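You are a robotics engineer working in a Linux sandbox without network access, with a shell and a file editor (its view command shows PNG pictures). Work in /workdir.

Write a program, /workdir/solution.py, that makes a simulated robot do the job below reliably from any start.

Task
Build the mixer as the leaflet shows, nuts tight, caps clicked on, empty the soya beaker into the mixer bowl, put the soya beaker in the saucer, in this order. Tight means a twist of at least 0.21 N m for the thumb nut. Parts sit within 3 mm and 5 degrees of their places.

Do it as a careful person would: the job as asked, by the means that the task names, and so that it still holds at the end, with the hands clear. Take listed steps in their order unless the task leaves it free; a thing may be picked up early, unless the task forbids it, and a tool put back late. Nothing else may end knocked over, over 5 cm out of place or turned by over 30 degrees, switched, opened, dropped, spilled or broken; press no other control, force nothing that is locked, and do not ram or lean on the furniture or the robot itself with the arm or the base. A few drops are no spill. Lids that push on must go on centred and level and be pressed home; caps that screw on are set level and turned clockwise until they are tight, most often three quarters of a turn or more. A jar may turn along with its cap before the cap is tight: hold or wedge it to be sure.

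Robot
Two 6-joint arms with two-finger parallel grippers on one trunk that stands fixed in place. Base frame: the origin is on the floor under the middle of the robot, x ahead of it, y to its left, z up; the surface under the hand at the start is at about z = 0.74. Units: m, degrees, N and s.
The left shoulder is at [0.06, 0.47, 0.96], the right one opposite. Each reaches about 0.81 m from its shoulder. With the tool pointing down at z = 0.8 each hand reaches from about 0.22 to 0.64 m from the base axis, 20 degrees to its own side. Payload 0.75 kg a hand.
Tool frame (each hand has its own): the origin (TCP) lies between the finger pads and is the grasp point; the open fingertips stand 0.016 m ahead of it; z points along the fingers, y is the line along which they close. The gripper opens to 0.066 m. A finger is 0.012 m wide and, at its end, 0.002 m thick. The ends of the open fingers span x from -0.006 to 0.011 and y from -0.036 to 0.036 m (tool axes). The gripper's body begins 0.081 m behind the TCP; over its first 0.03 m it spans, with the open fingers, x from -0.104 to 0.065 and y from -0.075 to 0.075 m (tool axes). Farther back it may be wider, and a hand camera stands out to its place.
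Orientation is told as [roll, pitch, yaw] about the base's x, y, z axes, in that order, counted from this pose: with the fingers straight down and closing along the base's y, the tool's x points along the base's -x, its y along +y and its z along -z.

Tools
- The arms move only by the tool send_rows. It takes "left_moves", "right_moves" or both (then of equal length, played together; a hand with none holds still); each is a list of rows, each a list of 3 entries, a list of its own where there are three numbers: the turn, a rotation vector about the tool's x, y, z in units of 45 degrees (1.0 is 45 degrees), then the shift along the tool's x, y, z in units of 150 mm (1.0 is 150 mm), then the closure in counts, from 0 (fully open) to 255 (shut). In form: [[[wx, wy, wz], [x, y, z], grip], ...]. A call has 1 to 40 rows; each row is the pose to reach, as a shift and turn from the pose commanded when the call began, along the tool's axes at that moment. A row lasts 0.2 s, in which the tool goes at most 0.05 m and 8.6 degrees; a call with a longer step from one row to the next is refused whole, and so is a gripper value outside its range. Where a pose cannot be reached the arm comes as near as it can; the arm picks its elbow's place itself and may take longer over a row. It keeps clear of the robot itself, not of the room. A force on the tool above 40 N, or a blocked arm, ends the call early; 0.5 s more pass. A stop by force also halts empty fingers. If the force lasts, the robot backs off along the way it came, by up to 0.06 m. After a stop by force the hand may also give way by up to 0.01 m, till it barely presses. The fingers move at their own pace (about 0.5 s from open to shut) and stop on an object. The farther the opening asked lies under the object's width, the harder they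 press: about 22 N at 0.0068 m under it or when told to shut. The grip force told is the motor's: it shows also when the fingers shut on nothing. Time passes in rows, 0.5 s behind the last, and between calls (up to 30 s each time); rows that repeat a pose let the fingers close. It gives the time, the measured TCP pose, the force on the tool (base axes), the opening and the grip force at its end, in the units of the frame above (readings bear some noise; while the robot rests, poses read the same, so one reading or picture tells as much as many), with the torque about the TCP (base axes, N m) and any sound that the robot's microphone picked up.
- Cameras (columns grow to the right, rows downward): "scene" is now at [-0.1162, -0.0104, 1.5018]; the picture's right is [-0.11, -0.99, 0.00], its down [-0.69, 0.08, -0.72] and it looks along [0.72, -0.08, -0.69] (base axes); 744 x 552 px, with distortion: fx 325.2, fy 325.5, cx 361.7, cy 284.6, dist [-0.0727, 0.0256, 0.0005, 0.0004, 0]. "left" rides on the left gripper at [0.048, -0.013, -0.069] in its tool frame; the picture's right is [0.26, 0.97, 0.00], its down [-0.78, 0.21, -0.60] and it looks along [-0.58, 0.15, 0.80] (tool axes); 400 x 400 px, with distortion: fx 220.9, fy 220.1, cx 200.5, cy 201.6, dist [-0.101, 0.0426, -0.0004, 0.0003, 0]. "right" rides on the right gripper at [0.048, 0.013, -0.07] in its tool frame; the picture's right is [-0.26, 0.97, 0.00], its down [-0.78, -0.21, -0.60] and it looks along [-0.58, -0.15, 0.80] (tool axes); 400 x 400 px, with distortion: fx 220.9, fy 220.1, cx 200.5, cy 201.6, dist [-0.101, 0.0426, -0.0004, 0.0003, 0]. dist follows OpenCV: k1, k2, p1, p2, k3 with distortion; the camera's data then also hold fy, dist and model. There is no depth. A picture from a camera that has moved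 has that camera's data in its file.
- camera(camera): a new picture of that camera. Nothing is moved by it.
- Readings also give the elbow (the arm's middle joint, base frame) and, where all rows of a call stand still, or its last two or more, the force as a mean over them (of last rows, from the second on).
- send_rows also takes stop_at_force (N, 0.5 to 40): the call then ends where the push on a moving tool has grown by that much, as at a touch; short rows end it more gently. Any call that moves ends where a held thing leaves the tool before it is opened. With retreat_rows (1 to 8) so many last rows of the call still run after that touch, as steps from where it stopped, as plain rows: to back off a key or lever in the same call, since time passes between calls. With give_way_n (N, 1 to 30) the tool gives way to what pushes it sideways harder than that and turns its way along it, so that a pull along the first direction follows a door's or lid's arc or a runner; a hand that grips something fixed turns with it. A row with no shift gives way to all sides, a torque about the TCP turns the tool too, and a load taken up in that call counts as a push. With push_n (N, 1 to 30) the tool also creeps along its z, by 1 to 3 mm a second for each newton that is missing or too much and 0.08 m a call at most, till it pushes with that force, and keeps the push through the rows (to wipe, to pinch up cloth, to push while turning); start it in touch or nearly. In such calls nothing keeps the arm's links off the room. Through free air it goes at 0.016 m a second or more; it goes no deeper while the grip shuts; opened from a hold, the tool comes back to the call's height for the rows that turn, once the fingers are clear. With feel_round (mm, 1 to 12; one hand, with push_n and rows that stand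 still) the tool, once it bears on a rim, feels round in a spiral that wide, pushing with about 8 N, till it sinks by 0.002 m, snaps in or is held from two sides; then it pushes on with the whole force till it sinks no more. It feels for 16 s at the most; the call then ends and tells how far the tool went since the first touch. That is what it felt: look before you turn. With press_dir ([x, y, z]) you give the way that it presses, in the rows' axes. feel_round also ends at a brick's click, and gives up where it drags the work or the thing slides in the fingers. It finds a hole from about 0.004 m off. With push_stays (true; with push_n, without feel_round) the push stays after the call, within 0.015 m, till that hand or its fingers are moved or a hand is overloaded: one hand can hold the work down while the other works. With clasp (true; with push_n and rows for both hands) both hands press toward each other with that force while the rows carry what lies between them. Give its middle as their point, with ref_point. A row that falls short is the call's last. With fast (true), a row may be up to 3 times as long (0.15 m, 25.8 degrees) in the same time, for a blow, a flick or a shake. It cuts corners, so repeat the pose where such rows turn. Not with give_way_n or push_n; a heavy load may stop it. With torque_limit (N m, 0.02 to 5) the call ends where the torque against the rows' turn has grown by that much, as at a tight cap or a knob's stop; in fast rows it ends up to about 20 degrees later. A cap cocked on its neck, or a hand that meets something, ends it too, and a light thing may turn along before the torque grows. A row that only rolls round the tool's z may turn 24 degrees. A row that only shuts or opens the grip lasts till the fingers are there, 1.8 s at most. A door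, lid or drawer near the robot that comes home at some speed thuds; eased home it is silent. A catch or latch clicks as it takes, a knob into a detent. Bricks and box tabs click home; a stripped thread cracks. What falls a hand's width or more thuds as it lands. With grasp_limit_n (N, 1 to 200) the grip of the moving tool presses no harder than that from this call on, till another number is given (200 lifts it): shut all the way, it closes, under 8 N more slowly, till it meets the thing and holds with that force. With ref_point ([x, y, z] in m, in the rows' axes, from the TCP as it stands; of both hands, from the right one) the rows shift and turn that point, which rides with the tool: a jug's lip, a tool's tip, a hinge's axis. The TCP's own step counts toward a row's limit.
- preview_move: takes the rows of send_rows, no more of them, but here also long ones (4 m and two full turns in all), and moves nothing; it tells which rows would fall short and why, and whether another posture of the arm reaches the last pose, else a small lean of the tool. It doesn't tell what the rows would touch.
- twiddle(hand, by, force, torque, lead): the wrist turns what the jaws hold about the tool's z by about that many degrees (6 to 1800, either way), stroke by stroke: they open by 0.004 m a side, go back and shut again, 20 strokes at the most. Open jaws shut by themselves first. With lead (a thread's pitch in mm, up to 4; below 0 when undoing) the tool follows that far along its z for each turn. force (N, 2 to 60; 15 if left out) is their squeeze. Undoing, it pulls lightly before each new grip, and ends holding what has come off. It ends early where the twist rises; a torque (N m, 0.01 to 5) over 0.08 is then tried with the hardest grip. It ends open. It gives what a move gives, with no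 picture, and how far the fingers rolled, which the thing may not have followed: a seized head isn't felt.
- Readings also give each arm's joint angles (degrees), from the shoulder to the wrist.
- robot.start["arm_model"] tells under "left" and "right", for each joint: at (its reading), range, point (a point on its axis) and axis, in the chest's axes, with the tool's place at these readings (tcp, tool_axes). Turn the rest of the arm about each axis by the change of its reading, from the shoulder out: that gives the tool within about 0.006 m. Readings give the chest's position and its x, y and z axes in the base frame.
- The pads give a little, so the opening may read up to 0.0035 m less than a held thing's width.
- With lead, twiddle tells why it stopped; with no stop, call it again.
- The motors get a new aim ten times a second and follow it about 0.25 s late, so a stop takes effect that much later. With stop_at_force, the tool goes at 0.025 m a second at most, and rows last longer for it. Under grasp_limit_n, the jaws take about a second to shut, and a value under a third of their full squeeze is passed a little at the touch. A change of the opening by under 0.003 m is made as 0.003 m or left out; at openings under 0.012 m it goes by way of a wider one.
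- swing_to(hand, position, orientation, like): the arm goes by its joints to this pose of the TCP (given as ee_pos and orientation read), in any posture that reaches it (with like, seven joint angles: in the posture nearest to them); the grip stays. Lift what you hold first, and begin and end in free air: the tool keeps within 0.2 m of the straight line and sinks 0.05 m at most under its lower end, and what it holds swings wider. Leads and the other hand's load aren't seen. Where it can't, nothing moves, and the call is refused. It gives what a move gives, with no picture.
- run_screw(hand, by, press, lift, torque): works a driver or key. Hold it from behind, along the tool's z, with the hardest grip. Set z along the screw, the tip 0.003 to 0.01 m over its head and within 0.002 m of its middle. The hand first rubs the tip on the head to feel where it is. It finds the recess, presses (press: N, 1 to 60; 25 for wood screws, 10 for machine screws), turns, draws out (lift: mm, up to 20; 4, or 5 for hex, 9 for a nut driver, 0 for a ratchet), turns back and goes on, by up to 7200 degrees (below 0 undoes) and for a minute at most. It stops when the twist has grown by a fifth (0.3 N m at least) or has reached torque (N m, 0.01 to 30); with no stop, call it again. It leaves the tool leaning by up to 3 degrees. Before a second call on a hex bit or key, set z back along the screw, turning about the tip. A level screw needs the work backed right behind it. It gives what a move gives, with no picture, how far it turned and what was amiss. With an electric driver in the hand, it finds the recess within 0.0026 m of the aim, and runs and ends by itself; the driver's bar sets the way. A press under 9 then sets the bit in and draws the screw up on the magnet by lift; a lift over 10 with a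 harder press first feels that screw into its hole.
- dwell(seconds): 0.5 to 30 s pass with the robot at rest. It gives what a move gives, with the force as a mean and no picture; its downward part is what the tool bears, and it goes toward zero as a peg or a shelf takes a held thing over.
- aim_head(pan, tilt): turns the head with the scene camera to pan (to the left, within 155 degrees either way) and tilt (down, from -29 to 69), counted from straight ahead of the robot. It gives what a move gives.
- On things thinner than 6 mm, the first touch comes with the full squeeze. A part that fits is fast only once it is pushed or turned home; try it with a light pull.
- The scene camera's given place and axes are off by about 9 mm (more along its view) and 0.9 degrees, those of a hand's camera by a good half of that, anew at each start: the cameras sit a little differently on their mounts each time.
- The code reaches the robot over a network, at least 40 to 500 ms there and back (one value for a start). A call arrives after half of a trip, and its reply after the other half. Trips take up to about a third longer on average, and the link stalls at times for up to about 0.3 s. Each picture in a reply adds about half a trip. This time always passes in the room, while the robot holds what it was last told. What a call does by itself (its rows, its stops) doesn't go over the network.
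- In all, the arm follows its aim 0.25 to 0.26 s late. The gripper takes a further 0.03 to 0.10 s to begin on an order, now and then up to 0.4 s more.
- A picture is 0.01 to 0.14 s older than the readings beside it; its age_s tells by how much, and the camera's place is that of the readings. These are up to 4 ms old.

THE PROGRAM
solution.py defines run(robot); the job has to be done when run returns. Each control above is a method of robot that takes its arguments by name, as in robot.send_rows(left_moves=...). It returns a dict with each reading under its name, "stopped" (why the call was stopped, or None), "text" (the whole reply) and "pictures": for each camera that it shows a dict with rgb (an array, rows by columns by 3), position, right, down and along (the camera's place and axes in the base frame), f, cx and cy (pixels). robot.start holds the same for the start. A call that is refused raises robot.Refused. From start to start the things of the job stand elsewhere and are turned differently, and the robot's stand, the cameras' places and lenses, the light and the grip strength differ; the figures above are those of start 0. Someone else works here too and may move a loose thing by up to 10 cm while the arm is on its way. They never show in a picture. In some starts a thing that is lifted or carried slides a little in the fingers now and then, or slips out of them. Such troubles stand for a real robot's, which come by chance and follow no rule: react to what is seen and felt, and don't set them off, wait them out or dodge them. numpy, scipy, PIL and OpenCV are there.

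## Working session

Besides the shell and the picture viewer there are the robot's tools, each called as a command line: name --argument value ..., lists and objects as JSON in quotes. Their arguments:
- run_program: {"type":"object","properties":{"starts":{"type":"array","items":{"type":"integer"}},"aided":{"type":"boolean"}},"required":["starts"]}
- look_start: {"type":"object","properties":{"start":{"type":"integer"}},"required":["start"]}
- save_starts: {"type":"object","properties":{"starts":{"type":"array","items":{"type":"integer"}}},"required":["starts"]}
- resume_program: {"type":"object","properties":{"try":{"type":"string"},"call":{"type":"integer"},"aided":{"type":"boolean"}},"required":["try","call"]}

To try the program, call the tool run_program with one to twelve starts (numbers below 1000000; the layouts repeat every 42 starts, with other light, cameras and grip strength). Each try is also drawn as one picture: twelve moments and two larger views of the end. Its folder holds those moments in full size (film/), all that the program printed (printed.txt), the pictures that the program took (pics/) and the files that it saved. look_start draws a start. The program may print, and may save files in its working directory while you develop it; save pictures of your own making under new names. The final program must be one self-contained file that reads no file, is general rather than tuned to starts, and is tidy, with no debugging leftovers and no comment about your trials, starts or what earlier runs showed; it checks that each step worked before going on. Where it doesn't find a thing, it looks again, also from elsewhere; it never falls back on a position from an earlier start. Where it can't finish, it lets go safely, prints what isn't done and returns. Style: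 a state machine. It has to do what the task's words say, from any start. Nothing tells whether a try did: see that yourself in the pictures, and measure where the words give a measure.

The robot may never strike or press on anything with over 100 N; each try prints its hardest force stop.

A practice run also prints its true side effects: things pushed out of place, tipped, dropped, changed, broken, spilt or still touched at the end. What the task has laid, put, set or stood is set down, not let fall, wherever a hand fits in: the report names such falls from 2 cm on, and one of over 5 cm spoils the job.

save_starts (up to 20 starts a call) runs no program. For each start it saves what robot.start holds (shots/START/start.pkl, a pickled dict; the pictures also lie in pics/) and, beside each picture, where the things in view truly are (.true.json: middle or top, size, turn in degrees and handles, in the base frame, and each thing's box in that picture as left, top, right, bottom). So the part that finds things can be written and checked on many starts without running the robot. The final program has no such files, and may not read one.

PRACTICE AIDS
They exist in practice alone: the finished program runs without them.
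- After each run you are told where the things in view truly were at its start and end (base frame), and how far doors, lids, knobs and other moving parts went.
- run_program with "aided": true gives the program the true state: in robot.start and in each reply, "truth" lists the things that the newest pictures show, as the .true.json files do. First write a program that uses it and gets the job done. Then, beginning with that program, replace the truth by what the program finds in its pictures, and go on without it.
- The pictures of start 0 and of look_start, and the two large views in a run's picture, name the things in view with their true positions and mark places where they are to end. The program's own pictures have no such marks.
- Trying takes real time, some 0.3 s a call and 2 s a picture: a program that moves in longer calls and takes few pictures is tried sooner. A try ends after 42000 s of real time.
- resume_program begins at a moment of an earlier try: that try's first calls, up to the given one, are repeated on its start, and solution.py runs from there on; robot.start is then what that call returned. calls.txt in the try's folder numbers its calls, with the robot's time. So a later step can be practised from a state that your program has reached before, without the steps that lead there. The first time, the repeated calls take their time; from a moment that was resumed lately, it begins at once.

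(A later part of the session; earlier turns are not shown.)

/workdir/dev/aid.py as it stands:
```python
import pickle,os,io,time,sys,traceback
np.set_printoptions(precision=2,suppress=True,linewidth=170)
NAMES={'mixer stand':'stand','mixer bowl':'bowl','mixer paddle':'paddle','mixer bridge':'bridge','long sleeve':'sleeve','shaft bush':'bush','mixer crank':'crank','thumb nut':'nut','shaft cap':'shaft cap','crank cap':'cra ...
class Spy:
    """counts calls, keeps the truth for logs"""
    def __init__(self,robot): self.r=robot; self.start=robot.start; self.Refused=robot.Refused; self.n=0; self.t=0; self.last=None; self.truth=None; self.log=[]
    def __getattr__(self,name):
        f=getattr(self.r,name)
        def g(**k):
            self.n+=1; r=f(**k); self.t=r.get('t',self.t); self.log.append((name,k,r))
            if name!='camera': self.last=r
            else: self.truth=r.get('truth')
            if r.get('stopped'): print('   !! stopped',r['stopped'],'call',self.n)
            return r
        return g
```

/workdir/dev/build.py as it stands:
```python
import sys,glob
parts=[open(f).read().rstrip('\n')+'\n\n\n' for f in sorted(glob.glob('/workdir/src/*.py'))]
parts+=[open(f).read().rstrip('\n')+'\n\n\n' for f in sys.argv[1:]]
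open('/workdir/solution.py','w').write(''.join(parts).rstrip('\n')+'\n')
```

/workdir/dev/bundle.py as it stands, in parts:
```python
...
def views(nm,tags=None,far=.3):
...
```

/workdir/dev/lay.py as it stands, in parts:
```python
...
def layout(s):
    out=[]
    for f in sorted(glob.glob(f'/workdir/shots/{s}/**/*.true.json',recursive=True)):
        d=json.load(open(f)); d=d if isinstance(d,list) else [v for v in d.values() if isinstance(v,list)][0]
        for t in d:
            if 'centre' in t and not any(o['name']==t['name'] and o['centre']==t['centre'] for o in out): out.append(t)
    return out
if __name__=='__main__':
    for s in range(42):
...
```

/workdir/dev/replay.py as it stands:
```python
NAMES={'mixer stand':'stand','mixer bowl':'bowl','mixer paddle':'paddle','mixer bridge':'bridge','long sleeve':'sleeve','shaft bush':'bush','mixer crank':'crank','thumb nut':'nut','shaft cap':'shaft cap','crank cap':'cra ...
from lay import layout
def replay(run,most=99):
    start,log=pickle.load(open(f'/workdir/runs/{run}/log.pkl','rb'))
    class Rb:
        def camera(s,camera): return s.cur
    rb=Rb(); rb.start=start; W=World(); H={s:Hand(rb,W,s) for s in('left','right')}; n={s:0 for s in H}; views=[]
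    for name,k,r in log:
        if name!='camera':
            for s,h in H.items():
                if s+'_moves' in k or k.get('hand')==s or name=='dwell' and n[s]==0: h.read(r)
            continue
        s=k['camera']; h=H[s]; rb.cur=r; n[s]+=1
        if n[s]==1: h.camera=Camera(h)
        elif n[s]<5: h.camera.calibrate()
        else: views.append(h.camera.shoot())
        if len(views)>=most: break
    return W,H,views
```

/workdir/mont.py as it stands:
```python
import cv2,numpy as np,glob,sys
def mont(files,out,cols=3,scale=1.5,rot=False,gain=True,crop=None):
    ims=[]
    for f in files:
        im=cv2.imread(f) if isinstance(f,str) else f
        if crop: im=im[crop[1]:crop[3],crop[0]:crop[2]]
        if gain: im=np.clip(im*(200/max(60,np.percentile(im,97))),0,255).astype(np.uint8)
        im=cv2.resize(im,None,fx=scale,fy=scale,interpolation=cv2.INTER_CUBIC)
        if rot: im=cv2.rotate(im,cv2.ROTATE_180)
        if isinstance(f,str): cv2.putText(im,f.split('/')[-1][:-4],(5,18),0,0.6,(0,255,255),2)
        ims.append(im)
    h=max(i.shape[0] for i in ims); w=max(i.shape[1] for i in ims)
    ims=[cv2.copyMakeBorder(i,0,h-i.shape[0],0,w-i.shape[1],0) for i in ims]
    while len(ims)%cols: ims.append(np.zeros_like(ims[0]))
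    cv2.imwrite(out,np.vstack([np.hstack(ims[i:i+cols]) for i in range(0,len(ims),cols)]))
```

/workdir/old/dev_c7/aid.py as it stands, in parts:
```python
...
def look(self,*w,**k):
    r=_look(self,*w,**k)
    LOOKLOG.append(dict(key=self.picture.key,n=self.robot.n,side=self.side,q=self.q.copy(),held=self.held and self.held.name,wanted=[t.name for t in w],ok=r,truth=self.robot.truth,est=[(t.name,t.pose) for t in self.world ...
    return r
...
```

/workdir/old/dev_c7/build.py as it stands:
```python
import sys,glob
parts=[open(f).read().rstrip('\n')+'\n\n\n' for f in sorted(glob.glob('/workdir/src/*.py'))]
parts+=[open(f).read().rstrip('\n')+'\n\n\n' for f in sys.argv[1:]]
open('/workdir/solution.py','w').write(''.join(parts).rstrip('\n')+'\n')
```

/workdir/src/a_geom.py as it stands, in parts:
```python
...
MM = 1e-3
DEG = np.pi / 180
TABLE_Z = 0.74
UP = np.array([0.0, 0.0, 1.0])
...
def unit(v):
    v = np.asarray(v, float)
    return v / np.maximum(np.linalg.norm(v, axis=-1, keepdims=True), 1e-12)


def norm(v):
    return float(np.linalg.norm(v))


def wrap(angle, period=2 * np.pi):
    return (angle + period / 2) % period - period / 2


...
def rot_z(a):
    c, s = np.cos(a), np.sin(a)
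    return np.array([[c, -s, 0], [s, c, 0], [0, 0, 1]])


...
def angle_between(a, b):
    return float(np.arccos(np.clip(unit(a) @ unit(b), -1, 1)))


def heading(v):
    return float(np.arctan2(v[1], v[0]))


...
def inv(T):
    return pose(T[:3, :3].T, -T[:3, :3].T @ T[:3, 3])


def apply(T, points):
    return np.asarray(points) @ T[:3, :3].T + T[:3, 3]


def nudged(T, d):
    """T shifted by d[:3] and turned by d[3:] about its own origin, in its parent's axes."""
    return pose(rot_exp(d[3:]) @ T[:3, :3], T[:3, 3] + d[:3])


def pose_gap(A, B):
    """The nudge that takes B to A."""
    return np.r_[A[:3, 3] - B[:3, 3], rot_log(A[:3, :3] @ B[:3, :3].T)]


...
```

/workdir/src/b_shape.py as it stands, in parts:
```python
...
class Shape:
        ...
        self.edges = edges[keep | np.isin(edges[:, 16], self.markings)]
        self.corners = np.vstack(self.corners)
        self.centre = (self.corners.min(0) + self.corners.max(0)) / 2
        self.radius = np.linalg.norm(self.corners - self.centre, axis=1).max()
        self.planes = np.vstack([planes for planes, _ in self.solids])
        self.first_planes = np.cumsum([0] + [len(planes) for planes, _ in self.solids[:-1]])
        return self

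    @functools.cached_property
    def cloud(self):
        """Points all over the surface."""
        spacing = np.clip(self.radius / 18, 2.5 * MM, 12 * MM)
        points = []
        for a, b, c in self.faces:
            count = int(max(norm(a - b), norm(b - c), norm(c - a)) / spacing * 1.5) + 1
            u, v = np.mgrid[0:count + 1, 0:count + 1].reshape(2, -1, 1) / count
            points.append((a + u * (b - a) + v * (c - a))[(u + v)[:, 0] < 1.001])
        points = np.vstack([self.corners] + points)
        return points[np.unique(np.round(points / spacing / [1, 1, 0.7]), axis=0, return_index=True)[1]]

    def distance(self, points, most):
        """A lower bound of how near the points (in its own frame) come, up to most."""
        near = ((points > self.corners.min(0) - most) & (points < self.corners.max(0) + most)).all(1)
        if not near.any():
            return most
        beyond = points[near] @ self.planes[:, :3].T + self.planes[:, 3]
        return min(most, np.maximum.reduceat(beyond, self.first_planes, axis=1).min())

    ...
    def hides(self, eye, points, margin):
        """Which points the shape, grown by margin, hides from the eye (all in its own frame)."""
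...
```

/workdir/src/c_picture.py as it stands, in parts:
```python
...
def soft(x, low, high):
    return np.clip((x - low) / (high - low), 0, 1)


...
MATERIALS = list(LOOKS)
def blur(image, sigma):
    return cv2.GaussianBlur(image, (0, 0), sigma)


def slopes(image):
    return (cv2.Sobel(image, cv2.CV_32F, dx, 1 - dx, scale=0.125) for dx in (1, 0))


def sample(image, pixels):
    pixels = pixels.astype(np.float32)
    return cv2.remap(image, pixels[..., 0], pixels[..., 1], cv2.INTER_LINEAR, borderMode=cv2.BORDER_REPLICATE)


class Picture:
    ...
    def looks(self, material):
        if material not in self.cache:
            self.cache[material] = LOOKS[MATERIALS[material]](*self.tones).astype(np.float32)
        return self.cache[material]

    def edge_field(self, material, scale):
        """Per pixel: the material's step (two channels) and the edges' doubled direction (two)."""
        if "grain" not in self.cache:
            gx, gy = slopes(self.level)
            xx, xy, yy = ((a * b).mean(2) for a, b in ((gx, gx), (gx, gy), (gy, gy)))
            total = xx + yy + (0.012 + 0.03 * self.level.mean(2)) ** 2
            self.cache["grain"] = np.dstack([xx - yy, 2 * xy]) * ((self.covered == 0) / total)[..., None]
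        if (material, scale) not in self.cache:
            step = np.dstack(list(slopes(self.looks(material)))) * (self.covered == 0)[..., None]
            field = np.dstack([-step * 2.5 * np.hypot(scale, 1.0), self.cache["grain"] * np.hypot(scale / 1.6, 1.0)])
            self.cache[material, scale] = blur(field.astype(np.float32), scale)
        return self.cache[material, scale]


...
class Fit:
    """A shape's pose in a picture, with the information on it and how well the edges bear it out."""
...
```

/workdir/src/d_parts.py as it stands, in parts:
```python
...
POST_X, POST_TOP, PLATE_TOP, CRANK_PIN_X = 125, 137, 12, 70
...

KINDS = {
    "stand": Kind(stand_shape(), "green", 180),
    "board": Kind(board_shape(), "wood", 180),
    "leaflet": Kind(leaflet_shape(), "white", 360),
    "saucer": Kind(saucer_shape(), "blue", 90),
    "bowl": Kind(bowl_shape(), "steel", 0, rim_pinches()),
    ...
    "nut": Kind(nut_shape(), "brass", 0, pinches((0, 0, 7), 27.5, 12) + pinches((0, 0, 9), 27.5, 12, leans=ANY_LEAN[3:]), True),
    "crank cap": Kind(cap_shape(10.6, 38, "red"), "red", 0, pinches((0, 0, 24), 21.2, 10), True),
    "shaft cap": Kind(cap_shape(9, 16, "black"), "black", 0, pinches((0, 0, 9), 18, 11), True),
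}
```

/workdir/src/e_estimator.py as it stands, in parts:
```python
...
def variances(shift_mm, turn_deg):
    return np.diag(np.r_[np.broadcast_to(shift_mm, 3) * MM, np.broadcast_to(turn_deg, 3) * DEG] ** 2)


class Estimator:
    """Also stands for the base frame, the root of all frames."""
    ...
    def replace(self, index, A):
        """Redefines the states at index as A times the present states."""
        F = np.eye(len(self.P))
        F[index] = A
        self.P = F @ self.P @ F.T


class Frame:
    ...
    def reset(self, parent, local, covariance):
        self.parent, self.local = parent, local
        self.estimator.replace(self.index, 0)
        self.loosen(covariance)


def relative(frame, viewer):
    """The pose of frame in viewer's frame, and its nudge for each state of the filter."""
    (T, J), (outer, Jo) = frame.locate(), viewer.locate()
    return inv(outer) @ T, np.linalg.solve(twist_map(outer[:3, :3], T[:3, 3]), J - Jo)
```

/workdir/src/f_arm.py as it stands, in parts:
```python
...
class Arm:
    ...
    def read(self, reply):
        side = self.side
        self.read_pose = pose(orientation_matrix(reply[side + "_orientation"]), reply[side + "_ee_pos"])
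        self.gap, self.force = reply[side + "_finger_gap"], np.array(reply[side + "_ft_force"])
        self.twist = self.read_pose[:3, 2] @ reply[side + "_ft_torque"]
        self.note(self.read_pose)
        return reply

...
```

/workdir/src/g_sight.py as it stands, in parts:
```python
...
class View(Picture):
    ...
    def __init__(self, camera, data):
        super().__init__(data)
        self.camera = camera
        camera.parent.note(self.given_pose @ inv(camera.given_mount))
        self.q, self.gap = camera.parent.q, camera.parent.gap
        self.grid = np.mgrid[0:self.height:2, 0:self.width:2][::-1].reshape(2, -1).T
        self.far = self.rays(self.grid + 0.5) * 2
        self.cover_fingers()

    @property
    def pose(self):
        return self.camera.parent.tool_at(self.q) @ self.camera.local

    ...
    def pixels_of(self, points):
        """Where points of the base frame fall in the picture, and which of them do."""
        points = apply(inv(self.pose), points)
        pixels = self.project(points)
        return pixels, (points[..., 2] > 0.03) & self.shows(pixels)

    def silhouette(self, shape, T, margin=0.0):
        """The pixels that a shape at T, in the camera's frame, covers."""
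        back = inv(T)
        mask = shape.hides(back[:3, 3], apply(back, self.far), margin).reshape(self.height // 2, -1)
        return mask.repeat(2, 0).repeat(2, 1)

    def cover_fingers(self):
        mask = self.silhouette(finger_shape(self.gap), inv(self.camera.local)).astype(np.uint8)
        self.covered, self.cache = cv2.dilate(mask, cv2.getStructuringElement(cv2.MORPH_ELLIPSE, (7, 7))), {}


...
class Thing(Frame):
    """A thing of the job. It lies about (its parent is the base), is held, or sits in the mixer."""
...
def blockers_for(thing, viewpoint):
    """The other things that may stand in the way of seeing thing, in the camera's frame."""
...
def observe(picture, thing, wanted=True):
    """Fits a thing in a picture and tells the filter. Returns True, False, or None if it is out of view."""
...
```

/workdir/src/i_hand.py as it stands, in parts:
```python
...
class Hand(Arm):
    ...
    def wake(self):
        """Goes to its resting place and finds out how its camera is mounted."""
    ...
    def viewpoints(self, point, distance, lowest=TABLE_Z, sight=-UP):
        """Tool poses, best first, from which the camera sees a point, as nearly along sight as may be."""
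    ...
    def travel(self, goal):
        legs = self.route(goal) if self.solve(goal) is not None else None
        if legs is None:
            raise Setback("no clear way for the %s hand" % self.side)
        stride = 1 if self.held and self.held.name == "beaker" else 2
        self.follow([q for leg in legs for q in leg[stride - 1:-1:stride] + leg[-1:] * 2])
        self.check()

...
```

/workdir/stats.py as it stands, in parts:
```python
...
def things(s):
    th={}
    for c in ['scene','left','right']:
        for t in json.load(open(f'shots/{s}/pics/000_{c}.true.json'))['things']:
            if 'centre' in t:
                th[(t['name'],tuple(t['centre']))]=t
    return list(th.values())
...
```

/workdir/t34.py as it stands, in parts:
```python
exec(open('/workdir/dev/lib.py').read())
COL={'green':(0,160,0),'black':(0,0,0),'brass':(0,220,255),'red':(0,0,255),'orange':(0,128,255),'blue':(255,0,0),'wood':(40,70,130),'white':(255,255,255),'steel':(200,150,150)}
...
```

View /workdir/v/a.png

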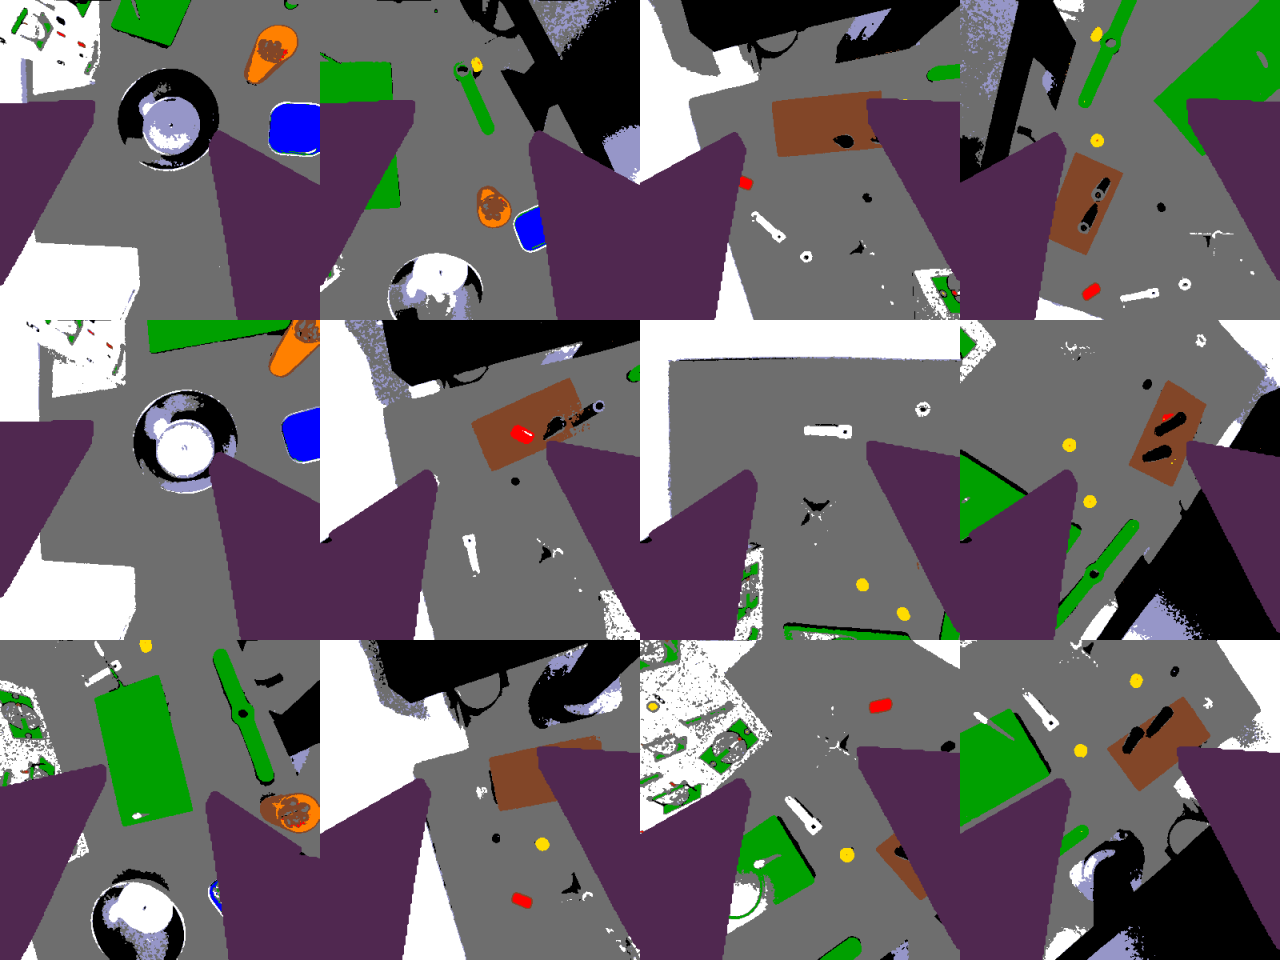

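```bash
cd /workdir && cat > src/h_world.py <<'E'
# ---------------------------------------------------------------------------
# The table and what stands on it
# ---------------------------------------------------------------------------

class Obstacles:
    FAR = 0.03

    def __init__(self, things, wall):
        self.wall = wall
        self.clouds = [(thing.middle, thing.shape.radius, apply(thing.pose, thing.shape.cloud)) for thing in things]

    def clearance(self, shape, T):
        """How near a shape at T comes to the table, the wall at its right or any of the things."""
        centre, back, low = apply(T, shape.centre), inv(T), apply(T, shape.corners).min(0)
        least = min(self.FAR, low[2] - TABLE_Z, low[1] - self.wall)
        for middle, radius, cloud in self.clouds:
            if norm(middle - centre) < radius + shape.radius + least:
                least = shape.distance(apply(back, cloud), least)
        return least


class World:
    SUPPORTS = {"board": 8 * MM, "stand": PLATE_TOP * MM}

    def __init__(self):
        self.estimator = Estimator()
        self.things = [Thing(self, name) for name in KINDS for _ in range(1 + (name in ("sleeve", "nut")))]
        self.table = np.array([[0.17, -0.74], [0.88, 0.52]])
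        self.wall = -0.64

    def all(self, name):
        return [thing for thing in self.things if thing.name == name]

    def __getitem__(self, name):
        return self.all(name)[0]

    def standing(self, *but):
        return [thing for thing in self.things if thing.known and not thing.held and thing not in but]

    def obstacles(self, *but):
        return Obstacles(self.standing(*but), self.wall)

    def on_table(self, points, margin=0.0):
        return ((points[..., :2] > self.table[0] + margin) & (points[..., :2] < self.table[1] - margin)).all(-1)

    def floor_at(self, xy):
        """The height on which a thing would rest there."""
        for name, height in self.SUPPORTS.items():
            base = self[name]
            inside = np.abs(apply(inv(base.pose), np.r_[xy[:2], TABLE_Z])[:2]) < base.shape.corners.max(0)[:2]
            if base.known and inside.all():
                return TABLE_Z + height
        return TABLE_Z


def resting_pose(shape, R, xy, floor):
    """The pose in which a shape, turned by R, rests on the floor with its middle over xy."""
    return pose(R, np.r_[xy - (R @ shape.centre)[:2], floor - min(0, (shape.corners @ R[2]).min())])
E
cat > src/h_x_find.py <<'E'
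# ---------------------------------------------------------------------------
# Finding things in a set of views
# ---------------------------------------------------------------------------

CELL = 4 * MM
CELLS = np.mgrid[0.14:0.92:CELL, -0.78:0.54:CELL].transpose(1, 2, 0)
PALE = ("white", "steel")


def mosaic(views, height, measure):
    """The mean over the views, on a level plane, of an image that measure makes with a mask of its valid pixels."""
    points = np.dstack([CELLS, np.full(CELLS.shape[:2], height)])
    total, count = 0.0, 0.3
    for view in views:
        pixels, shown = view.pixels_of(points)
        image, valid = (sample(x.astype(np.float32), pixels) for x in measure(view))
        total, count = total + shown * valid * image, count + shown * valid
    return total / count


def explained(view, world, material):
    """The pixels that known things account for. Other materials may still show on the flat supports."""
    mask, back = np.zeros((view.height, view.width), bool), inv(view.pose)
    for thing in world.things:
        if thing.known:
            T = back @ thing.pose
            drawn, inside = view.silhouettes.get(thing, (None, None))
            if drawn is None or np.abs(drawn - T).max() > 0.003:
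                inside = view.silhouette(thing.shape, T, 2.5 * MM)
                view.silhouettes[thing] = T, inside
            if thing.name in world.SUPPORTS and material != thing.kind.material:
                inside = inside & ~cv2.erode(inside.astype(np.uint8), np.ones((9, 9))).astype(bool)
            mask |= inside
    return mask


def hints(thing, views, most):
    """Places where the views show the thing's colour, or for a pale thing any edges, that nothing accounts for."""
    kind, world = thing.kind, thing.world

    def measure(view):
        image = view.busy if kind.material in PALE else view.looks(MATERIALS.index(kind.material))
        valid = ~explained(view, world, kind.material)
        return image * valid, 0.3 + 0.7 * valid

    size = np.hypot(*np.ptp(kind.shape.corners, axis=0)[:2]) / 2
    height = np.median(kind.shape.cloud[:, 2]) + TABLE_Z
    evidence = mosaic(views, height, measure) * world.on_table(CELLS, 8 * MM)
    evidence = blur(evidence.astype(np.float32), 0.45 * size / CELL)
    for _ in range(most):
        peak = np.unravel_index(evidence.argmax(), evidence.shape)
        if evidence[peak] < 0.025:
            return
        yield CELLS[peak]
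        evidence[np.linalg.norm(CELLS - CELLS[peak], axis=2) < max(0.9 * size, 0.018)] = 0


def best_views(thing, views):
    """The views that show the thing, those that show it largest and most complete first."""
    points = apply(thing.pose, thing.shape.cloud[::5])
    sizes = []
    for view in views:
        shown, back = view.pixels_of(points)[1], inv(view.pose)
        for shape, T, _ in blockers_for(thing, view.pose):
            shown[shown] = ~shape.hides(inv(T)[:3, 3], apply(inv(T) @ back, points[shown]), -2 * MM)
        sizes.append(shown.mean() ** 2 * (shown.mean() > 0.3) / norm(apply(back, thing.middle)))
    return [views[k] for k in np.argsort(sizes)[::-1] if sizes[k] > 0]


def trial_fit(view, thing, T, covariance):
    """Fits the thing near T without telling the filter. Returns the fit, and the pose on its support."""
    thing.reset(thing.estimator, T, covariance)
    seen_at, A = relative(thing, view)
    spread = thing.estimator.spread(A)
    fit = Fit(view, thing.shape, seen_at, spread, blockers_for(thing, view.pose))
    share = covariance @ A[:, thing.index].T @ np.linalg.inv(spread)
    return fit, nudged(T, share @ pose_gap(fit.pose, seen_at))


def merit(fit, kind):
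    """How well a fit bears the thing out: by its edges, and by its colour unless it is pale."""
    return fit.support * (1 if kind.material in PALE else 0.5 + 0.5 * soft(fit.likeness, 0.1, 0.6))


def borne_out(thing, T, views):
    """The mean merit of a pose in the views; one view alone counts for less."""
    fits = [trial_fit(view, thing, T, variances([3, 3, 0.3], [0.1, 0.1, 4]))[0] for view in views]
    weights = np.sqrt([fit.length for fit in fits])
    return weights @ [merit(fit, thing.kind) for fit in fits] / (weights.sum() + 2)


def turns_to_try(kind):
    for rest in kind.rests[:2]:
        period = kind.period if rest[2, 2] > 0.9 else np.pi
        yield from ((rot_z(yaw) @ rest, 14 * bool(period)) for yaw in np.arange(0, max(period - 0.01, 0.01), 30 * DEG))


def find(thing, views, most=6):
    """Looks for a thing all over the views, and tells the filter where it is. True if it is found."""
    kind, shape, world = thing.kind, thing.shape, thing.world
    thing.known, best = False, (0.0, None, None)
    for xy in hints(thing, views, most):
        thing.reset(world.estimator, resting_pose(shape, np.eye(3), xy, world.floor_at(xy)), np.zeros((6, 6)))
        showing, tried = best_views(thing, views)[:4], []
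        for view, (R, yaw) in itertools.product(showing[:2], turns_to_try(kind)):
            reach = 3 + 0.2 * shape.radius / MM
            fit, T = trial_fit(view, thing, resting_pose(shape, R, xy, world.floor_at(xy)),
                               variances([reach, reach, 0.2], [0.05, 0.05, yaw + 0.05]))
            middle = apply(T, shape.centre)[:2]
            tried.append((merit(fit, kind), resting_pose(shape, T[:3, :3], middle, world.floor_at(middle))))
        for _, T in sorted(tried, key=lambda entry: -entry[0])[:3]:
            best = max(best, (borne_out(thing, T, showing), T, showing), key=lambda entry: entry[0])
        if best[0] > 0.75:
            break
    thing.merit = best[0]
    if best[0] < 0.5:
        return False
    thing.reset(world.estimator, best[1], variances([6, 6, 0.2], [0.05, 0.05, 5]))
    thing.known = any([observe(view, thing) for view in best_views(thing, views)])
    return thing.known
E
python - <<'E'
p='/workdir/src/g_sight.py'; s=open(p).read()
s=s.replace("        self.cover_fingers()\n\n    @property","        self.silhouettes = {}\n        self.cover_fingers()\n\n    @property")
open(p,'w').write(s)
p='/workdir/src/c_picture.py'; s=open(p).read()
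s=s.replace('''    def edge_field(self, material, scale):''','''    @functools.cached_property
    def busy(self):
        """Where there are sharp edges of any colour."""
        gx, gy = slopes(self.level)
        return soft(np.sqrt((gx * gx + gy * gy).mean(2)) / (0.012 + 0.03 * self.level.mean(2)), 0.5, 1.2)

    def edge_field(self, material, scale):''')
open(p,'w').write(s)
p='/workdir/src/d_parts.py'; s=open(p).read()
a=s.index('KINDS = {'); body=s[a:].split('\n')
import re
ent=re.split(r'\n(?=    ")',s[a:].rstrip().rstrip('}').rstrip())
head,ent=ent[0],{e.split('"')[1]:e for e in ent[1:]}
order=['stand','board','saucer','beaker','bridge','leaflet','bowl','sleeve','nut','crank cap','shaft cap','paddle','crank','bush']
s=s[:a]+'\n'.join([head]+[ent[k] for k in order])+'\n}\n'
open(p,'w').write(s)
E
cat > t35.py <<'E'
exec(open('/workdir/dev/lib.py').read())
def err(th,s):
    c=[t for t in layout(s) if NAMES.get(t['name'])==th.name]
    if not c: return f'at {th.middle[:2]*1e3} yaw {heading(th.pose[:,0])/DEG:.0f}'
    t=min(c,key=lambda t:norm(th.middle-t['centre'])); e=(th.middle-t['centre'])*1e3
    return f"{e[0]:.0f},{e[1]:.0f},{e[2]:.0f}"+(f" y{wrap(heading(th.pose[:,0])-t['yaw']*DEG,th.kind.period)/DEG:.0f}" if th.kind.period else f" t{angle_between(th.pose[:3,2],UP)/DEG:.0f}/{t['tilt']}")
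if __name__=='__main__':
  ims=[]
  for run in sys.argv[1:]:
    s=int(run.split('start')[1]); W,H,V=replay(run); out=[]
    for th in W.things:
        t=time.time(); ok=find(th,V); out.append(f"{th.name} {th.merit:.2f} {err(th,s) if ok else 'NO'} {time.time()-t:.1f}s")
    print(s,' | '.join(out))
    im=np.dstack([mosaic(V,TABLE_Z,lambda v:(v.level[...,c],~explained(v,W,'green'))) for c in(2,1,0)])
    im=cv2.resize(np.clip(im*[150,180,200],0,255).astype(np.uint8)[::-1,::-1],None,fx=2,fy=2)
    for th in W.standing():
        for p in apply(th.pose,th.shape.edges[::4,:3]): cv2.circle(im,(int((.54-p[1])/.002-1),int((.92-p[0])/.002-1)),0,(255,0,255))
    ims.append(im)
  ims+=[ims[0]*0]*(len(ims)%2); cv2.imwrite('v/a.png',np.vstack([np.hstack(ims[k:k+2]) for k in range(0,len(ims),2)]))
E
python t35.py 043_start{4,5,10,12}
```

```text
4 stand 0.70 -4,-7,2 y-1 10.0s | board 0.89 -10,-5,-9 y-1 1.1s | saucer 0.90 -1,-5,-0 y-1 0.5s | beaker 0.80 -5,-7,-0 t0/0 0.5s | bridge 0.96 -6,-4,-0 y-0 1.4s | leaflet 0.79 at [ 748.229 -117.036] yaw -0 1.8s | bowl 0.89 -0,-9,0 t0/0 1.1s | sleeve 0.77 -9,-5,1 t0/0 1.4s | sleeve 0.77 -11,-5,1 t0/0 1.5s | nut 0.86 -8,-7,-0 t0/0 0.6s | nut 0.89 -7,-5,-0 t0/0 0.6s | crank cap 0.85 -11,-4,-0 t90/90 0.4s | shaft cap 0.91 -11,-7,0 t0/180 0.4s | paddle 0.77 -10,-9,-0 y-1 0.9s | crank 0.75 -13,-9,-0 y-1 0.9s | bush 0.78 -14,-6,-0 t0/0 0.4s
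5 stand 0.75 5,5,2 y0 4.0s | board 0.93 at [ 350.193 -421.634] yaw 85 0.8s | saucer 0.90 3,5,-0 y0 0.4s | beaker 0.88 4,5,-0 t0/0 0.4s | bridge 0.83 4,5,-0 y1 1.5s | leaflet 0.74 at [814.374 -59.493] yaw -2 6.7s | bowl 0.89 3,6,-0 t0/0 0.6s | sleeve 0.53 -147,193,-45 t90/0 2.2s | sleeve 0.51 -148,363,-45 t90/0 2.2s | nut 0.88 5,4,0 t0/0 0.3s | nut 0.76 7,6,3 t90/45 0.5s | crank cap 0.92 7,3,-0 t90/90 0.3s | shaft cap 0.42 NO 1.2s | paddle 0.81 7,5,-1 y0 0.9s | crank 0.73 7,4,-0 y0 5.4s | bush 0.85 7,5,-0 t0/0 0.4s
10 stand 0.71 3,-5,2 y-0 10.5s | board 0.92 at [ 368.643 -385.193] yaw 88 0.9s | saucer 0.90 5,-5,-0 y-1 0.5s | beaker 0.76 4,-4,-0 t0/0 0.4s | bridge 0.96 2,-4,0 y-1 1.2s | leaflet 0.82 at [833.002 -91.926] yaw -0 1.6s | bowl 0.86 5,-7,-0 t0/0 0.8s | sleeve 0.90 -2,-5,1 t0/0 2.2s | sleeve 0.54 -119,537,-45 t90/0 2.2s | nut 0.92 0,-5,0 t0/0 0.5s | nut 0.88 -2,-6,-0 t0/0 0.4s | crank cap 0.91 -2,-6,-0 t90/90 0.4s | shaft cap 0.51 -225,117,1 t90/0 1.1s | paddle 0.85 -1,-7,-1 y-0 0.8s | crank 0.82 0,-6,-0 y-0 1.3s | bush 0.64 -1,-12,1 t90/90 2.2s
12 stand 0.65 1,-5,2 y-1 10.7s | board 0.90 -2,-5,-9 y-0 1.1s | saucer 0.83 3,-0,-0 y-1 0.5s | beaker 0.78 -0,-3,-0 t0/0 1.3s | bridge 0.75 -2,-3,-0 y-0 1.3s | leaflet 0.76 at [ 781.591 -135.375] yaw 8 2.1s | bowl 0.85 2,-5,0 t0/0 1.4s | sleeve 0.51 -185,194,-45 t90/0 3.4s | sleeve 0.47 NO 2.1s | nut 0.81 -3,-4,0 t0/0 0.3s | nut 0.90 -1,-2,0 t0/0 0.3s | crank cap 0.93 -4,-5,-0 t90/90 0.3s | shaft cap 0.38 NO 1.0s | paddle 0.90 -3,-5,-0 y-0 0.7s | crank 0.78 -4,-6,-0 y-1 0.7s | bush 0.89 -4,-4,-0 t0/0 0.4s
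```

View /workdir/v/a.png

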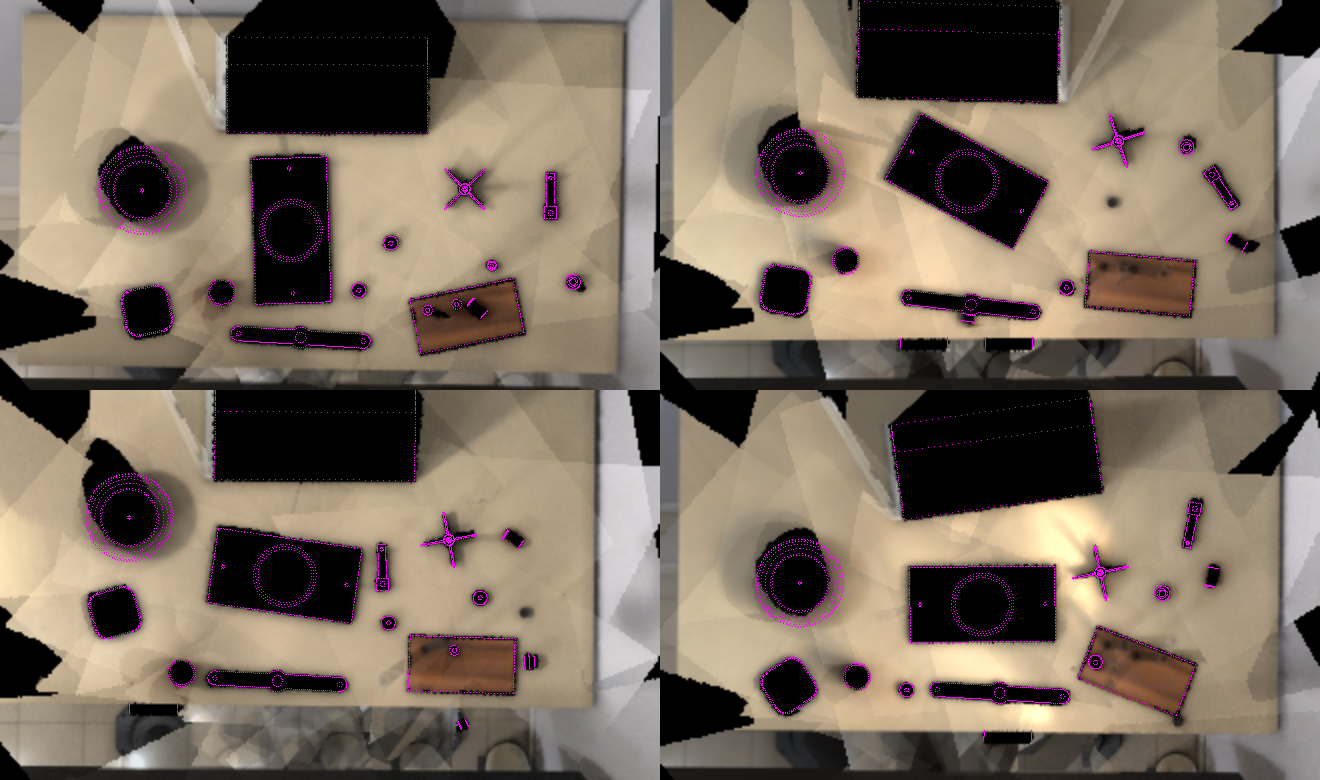

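```bash
cd /workdir && python - <<'E'
p='/workdir/src/h_x_find.py'; s=open(p).read()
s=s.replace('''def hints(thing''','''def measure_table(world, views):
    """Finds the table's front and right edges as the longest straight lines at its height."""
    def measure(view):
        valid = ~explained(view, world, "white")
        return view.busy, valid

    lines = mosaic(views, TABLE_Z, measure).astype(np.float32)
    for axis, places, along in ((0, np.arange(0.15, 0.33, 0.002), np.arange(-0.55, 0.4, 0.01)),
                                (1, np.arange(-0.76, -0.56, 0.002), np.arange(0.3, 0.7, 0.005))):
        best = 0.0
        for slant in np.arange(-3, 3.1, 0.5) * DEG:
            across = places[:, None] + (along - along.mean()) * slant
            points = np.dstack(np.broadcast_arrays(across, along)[::1 - 2 * axis])
            strength = sample(lines, ((points - CELLS[0, 0]) / CELL)[..., ::-1]).mean(1)
            if strength.max() > best:
                best, world.table[0, axis] = strength.max(), across[strength.argmax()].max()
    world.wall = world.table[0, 1] - 0.035


def hints(thing''')
s=s.replace("if best[0] > 0.75:","if best[0] > (0.6 if shape.radius > 0.1 else 0.75):")
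s=s.replace("world.on_table(CELLS, 8 * MM)","world.on_table(CELLS, 4 * MM)")
open(p,'w').write(s)
p='/workdir/t35.py'; s=open(p).read()
s=s.replace("        t=time.time(); ok","        if th.name=='bowl': measure_table(W,V); out.append(str(W.table[0]))\n        t=time.time(); ok")
open(p,'w').write(s)
E
python t35.py 043_start{4,5,10,12} | sed 's/stand.*leaflet[^|]*|//'
```

```text
4  [ 0.162 -0.707] | bowl 0.89 -0,-9,0 t0/0 1.2s | sleeve 0.54 -131,486,-45 t90/0 2.2s | sleeve 0.49 NO 3.1s | nut 0.86 -8,-7,-0 t0/0 0.5s | nut 0.89 -7,-5,-0 t0/0 0.6s | crank cap 0.63 -10,-4,-0 t90/90 1.8s | shaft cap 0.91 -11,-7,0 t0/180 0.7s | paddle 0.77 -10,-9,-0 y-1 1.4s | crank 0.75 -13,-9,-0 y-1 1.3s | bush 0.77 -14,-6,-0 t0/0 0.5s
5  [ 0.24  -0.704] | bowl 0.89 5,-0,-0 t0/0 0.5s | sleeve 0.84 11,5,0 t0/0 0.5s | sleeve 0.74 5,-1,1 t0/0 2.1s | nut 0.88 5,-1,0 t0/0 0.2s | nut 0.75 8,1,2 t90/45 1.3s | crank cap 0.92 6,-2,-0 t90/90 0.3s | shaft cap 0.93 5,-1,0 t0/0 0.3s | paddle 0.81 6,-1,-0 y-0 0.7s | crank 0.73 5,-1,-0 y-0 4.2s | bush 0.84 6,-1,-0 t0/0 0.3s
10  [ 0.288 -0.656] | bowl 0.86 2,-4,-0 t0/0 0.8s | sleeve 0.90 -3,-3,1 t0/0 0.7s | sleeve 0.84 -2,-3,1 t0/0 0.6s | nut 0.91 -1,-2,0 t0/0 0.6s | nut 0.88 -3,-4,-0 t0/0 0.4s | crank cap 0.91 -3,-4,-0 t90/90 0.4s | shaft cap 0.93 -3,-4,-0 t0/0 1.3s | paddle 0.85 -2,-4,-1 y-0 1.1s | crank 0.83 -1,-3,-0 y-0 1.3s | bush 0.62 -5,-6,1 t90/90 2.4s
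12  [ 0.234 -0.708] | bowl 0.85 -2,-3,0 t0/0 1.7s | sleeve 0.81 -7,-2,1 t0/0 0.6s | sleeve 0.79 -6,-2,0 t0/0 0.7s | nut 0.87 -6,-2,0 t0/0 0.5s | nut 0.90 -5,-1,0 t0/0 0.5s | crank cap 0.93 -7,-4,-0 t90/90 0.5s | shaft cap 0.78 -8,-1,0 t90/90 0.3s | paddle 0.89 -6,-3,-0 y-0 1.0s | crank 0.78 -7,-4,-0 y-1 1.0s | bush 0.88 -7,-3,-0 t0/0 0.5s
```

```bash
cd /workdir && cat > t36.py <<'E'
exec(open('/workdir/dev/lib.py').read())
for run in sys.argv[1:]:
    s=int(run.split('start')[1]); W,H,V=replay(run)
    for th in W.things[:6]: find(th,V)
    lines=mosaic(V,TABLE_Z,lambda v:(v.busy,~explained(v,W,'white')))
    print(s,'x',np.round(lines[2:48,60:290].mean(1)*10).astype(int)); print('  y',np.round(lines[40:140,2:55].mean(0)*10).astype(int))
    W.table[0]={4:.19,5:.24,10:.29,12:.235}[s],-.7
    for th in W.all('sleeve'): find(th,V)
    for th in W.all('sleeve')+[W['board']]:
        px=np.vstack([np.column_stack([t[v.silhouette(th.shape,inv(v.pose)@th.pose,-.002)&(v.covered==0)] for t in v.tones]) for v in V])
        print('  ',th.name,round(th.merit,2),np.percentile(px,[10,50,90],axis=0).T.round(2).tolist())
E
python t36.py 043_start{4,5,10,12}
```

```text
4 x [4 4 4 4 2 2 3 4 4 3 0 0 0 0 0 0 1 1 2 2 1 1 1 1 1 1 1 2 2 2 2 2 1 1 2 2 1 2 2 3 3 2 2 2 2 2]
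  y [0 0 0 0 0 0 0 0 0 0 0 0 0 2 6 8 8 7 6 2 0 0 0 0 0 0 0 0 0 0 0 0 0 1 1 1 1 1 1 1 1 1 1 1 1 1 2 2 2 2 2 1 2]
   sleeve 0.78 [[-0.08, 0.01, 0.16], [-0.19, -0.1, 0.0], [-1.81, -1.23, -1.01]]
   sleeve 0.77 [[-0.07, 0.02, 0.2], [-0.19, -0.11, -0.02], [-1.7, -1.34, -0.94]]
   board 0.89 [[0.11, 0.29, 0.35], [-0.06, 0.15, 0.24], [-1.21, -0.83, -0.6]]
5 x [0 0 1 4 6 3 1 1 1 2 2 2 2 2 2 2 2 2 2 2 2 2 3 8 2 0 0 0 0 0 0 1 1 1 1 1 1 1 1 1 1 1 1 1 2 2]
  y [0 0 0 0 0 0 0 0 0 0 0 0 0 0 1 4 8 8 7 7 5 0 0 0 0 0 0 0 0 1 1 1 1 1 1 1 1 2 2 2 2 2 2 2 2 2 1 1 1 1 1 1 1]
   sleeve 0.83 [[-0.02, 0.08, 0.28], [-0.13, -0.02, 0.14], [-1.56, -1.13, -0.5]]
   sleeve 0.79 [[-0.01, 0.07, 0.22], [-0.11, -0.03, 0.06], [-1.76, -1.5, -0.96]]
   board 0.93 [[0.14, 0.28, 0.32], [0.01, 0.15, 0.24], [-1.28, -0.65, -0.45]]
10 x [1 4 6 6 4 2 2 2 2 3 3 3 3 3 3 3 3 3 3 3 3 3 3 3 3 3 3 3 3 3 3 3 3 3 7 3 0 0 1 2 2 2 2 2 1 1]
  y [0 0 0 0 0 0 0 0 0 0 0 0 0 0 0 0 0 0 0 0 0 0 0 0 0 0 1 5 8 9 8 8 8 1 0 0 0 0 0 0 0 0 0 0 0 0 0 0 0 0 0 0 0]
   sleeve 0.9 [[-0.09, 0.02, 0.14], [-0.19, -0.09, 0.01], [-1.88, -1.46, -1.05]]
   sleeve 0.84 [[-0.07, 0.01, 0.11], [-0.18, -0.09, 0.01], [-1.8, -1.26, -1.0]]
   board 0.92 [[0.13, 0.29, 0.33], [-0.02, 0.16, 0.24], [-1.1, -0.69, -0.49]]
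12 x [3 5 5 3 2 2 2 2 2 2 2 2 2 2 2 2 2 2 2 2 6 7 3 0 0 0 0 1 1 1 1 1 1 1 1 1 1 1 1 1 1 1 1 2 2 3]
  y [0 0 0 0 0 0 0 0 0 0 0 0 0 1 4 8 8 8 7 8 2 0 0 0 0 0 0 0 0 0 0 0 0 0 0 0 0 0 0 0 0 0 0 0 0 1 1 1 1 1 1 1 1]
   sleeve 0.81 [[-0.04, 0.08, 0.2], [-0.17, -0.09, 0.02], [-1.98, -1.56, -0.87]]
   sleeve 0.79 [[-0.05, 0.04, 0.15], [-0.16, -0.08, 0.01], [-1.82, -1.29, -0.67]]
   board 0.9 [[0.15, 0.29, 0.35], [-0.01, 0.17, 0.29], [-1.18, -0.65, -0.43]]
```

```bash
cd /workdir && python - <<'E'
p='/workdir/src/h_x_find.py'; s=open(p).read()
a=s.index('def measure_table'); b=s.index('def hints(thing')
s=s[:a]+'''def measure_table(world, views):
    """Finds the table's front and right edges as long straight lines with a plain surface beside them."""
    lines = mosaic(views, TABLE_Z, lambda view: (view.busy, ~explained(view, world, "white"))).astype(np.float32)
    for axis, places, along in ((0, np.arange(0.15, 0.35, 0.002), np.arange(-0.55, 0.4, 0.01)),
                                (1, np.arange(-0.76, -0.54, 0.002), np.arange(0.32, 0.7, 0.005))):
        best = 0.0
        for slant in np.arange(-3, 3.1, 0.5) * DEG:
            across = places[:, None] + (along - along.mean()) * slant
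            points = np.dstack(np.broadcast_arrays(across, along)[::1 - 2 * axis])
            strength = sample(lines, ((points - CELLS[0, 0]) / CELL)[..., ::-1]).mean(1)
            drop = strength[:-10] / (np.convolve(strength, np.ones(7) / 7, "valid")[4:] + 0.1)
            if drop.max() > best:
                best, world.table[0, axis] = drop.max(), across[drop.argmax()].max()
    world.wall = world.table[0, 1] - 0.033


'''+s[b:]
open(p,'w').write(s)
E
python t35.py 043_start{4,5,10,12} | sed 's/stand.*leaflet[^|]*|//' | cut -c1-150
cat > dev/s1.py <<'E'
PTS={'right':[(.34,-.52),(.6,-.5),(.62,-.27),(.58,-.05),(.34,-.04),(.36,-.27)],'left':[(.34,.28),(.58,.28),(.52,.04),(.34,.06)]}
def run(robot):
    spy=Spy(robot); W=World(); L,R=Hand(spy,W,'left'),Hand(spy,W,'right'); V=[]; tags=[]
    try:
        for h in(L,R): h.wake()
        for h in(L,R):
            for p in PTS[h.side]:
                c,T=next((c,T) for c,T in h.viewpoints(np.r_[p,TABLE_Z],.36,.95) if T[0,3]<.56)
                h.travel(T); h.look(); V.append(h.view)
            if h is L: h.travel(h.home)
        for th in W.things:
            if th.name=='bowl': measure_table(W,V)
            if not find(th,V): print('NOT FOUND',th.name)
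        for th in W.things:
            if th.known and th.kind.rests[1:] and th.name!='sleeve':
                lying=th.pose[2,2]<.5; d=th.pose[:3,2] if lying else unit((th.middle-R.shoulder)*[1,1,0])
                for sight in ([-UP,unit(d-UP),unit(-d-UP)] if lying else [-UP,unit(d-UP)] if th.name!='nut' else [-UP]):
                    try:
                        c,T=next(R.viewpoints(th.middle,.15,sight=sight)); R.travel(T); ok=R.look(th); tags.append(W.things.index(th))
                        print(th.name,round(c,1),ok)
                    except (Setback,StopIteration) as e: print(th.name,repr(e))
    except Exception: traceback.print_exc(file=sys.stdout)
    pickle.dump((robot.start,spy.log),open('log.pkl','wb')); pickle.dump(tags,open('tags.pkl','wb'))
    R.travel(R.home)
E
python dev/build.py dev/aid.py dev/s1.py
```

```text
4  [ 0.188 -0.699] | bowl 0.89 -0,-9,0 t0/0 1.3s | sleeve 0.77 -9,-5,1 t0/0 0.7s | sleeve 0.77 -11,-5,1 t0/0 0.4s | nut 0.86 -8,-7,-0 t0/0 0.5s | nut 
5  [ 0.24  -0.696] | bowl 0.89 5,-0,-0 t0/0 0.7s | sleeve 0.84 11,5,0 t0/0 0.7s | sleeve 0.74 5,-1,1 t0/0 2.8s | nut 0.88 5,-1,0 t0/0 0.3s | nut 0.75 
10  [ 0.288 -0.644] | bowl 0.86 2,-4,-0 t0/0 0.7s | sleeve 0.90 -3,-3,1 t0/0 0.6s | sleeve 0.84 -2,-3,1 t0/0 0.6s | nut 0.91 -1,-2,0 t0/0 0.4s | nut 0
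12  [ 0.234 -0.696] | bowl 0.85 -2,-3,0 t0/0 1.5s | sleeve 0.81 -7,-2,1 t0/0 0.7s | sleeve 0.79 -6,-2,0 t0/0 0.7s | nut 0.87 -6,-2,0 t0/0 0.5s | nut 0
```

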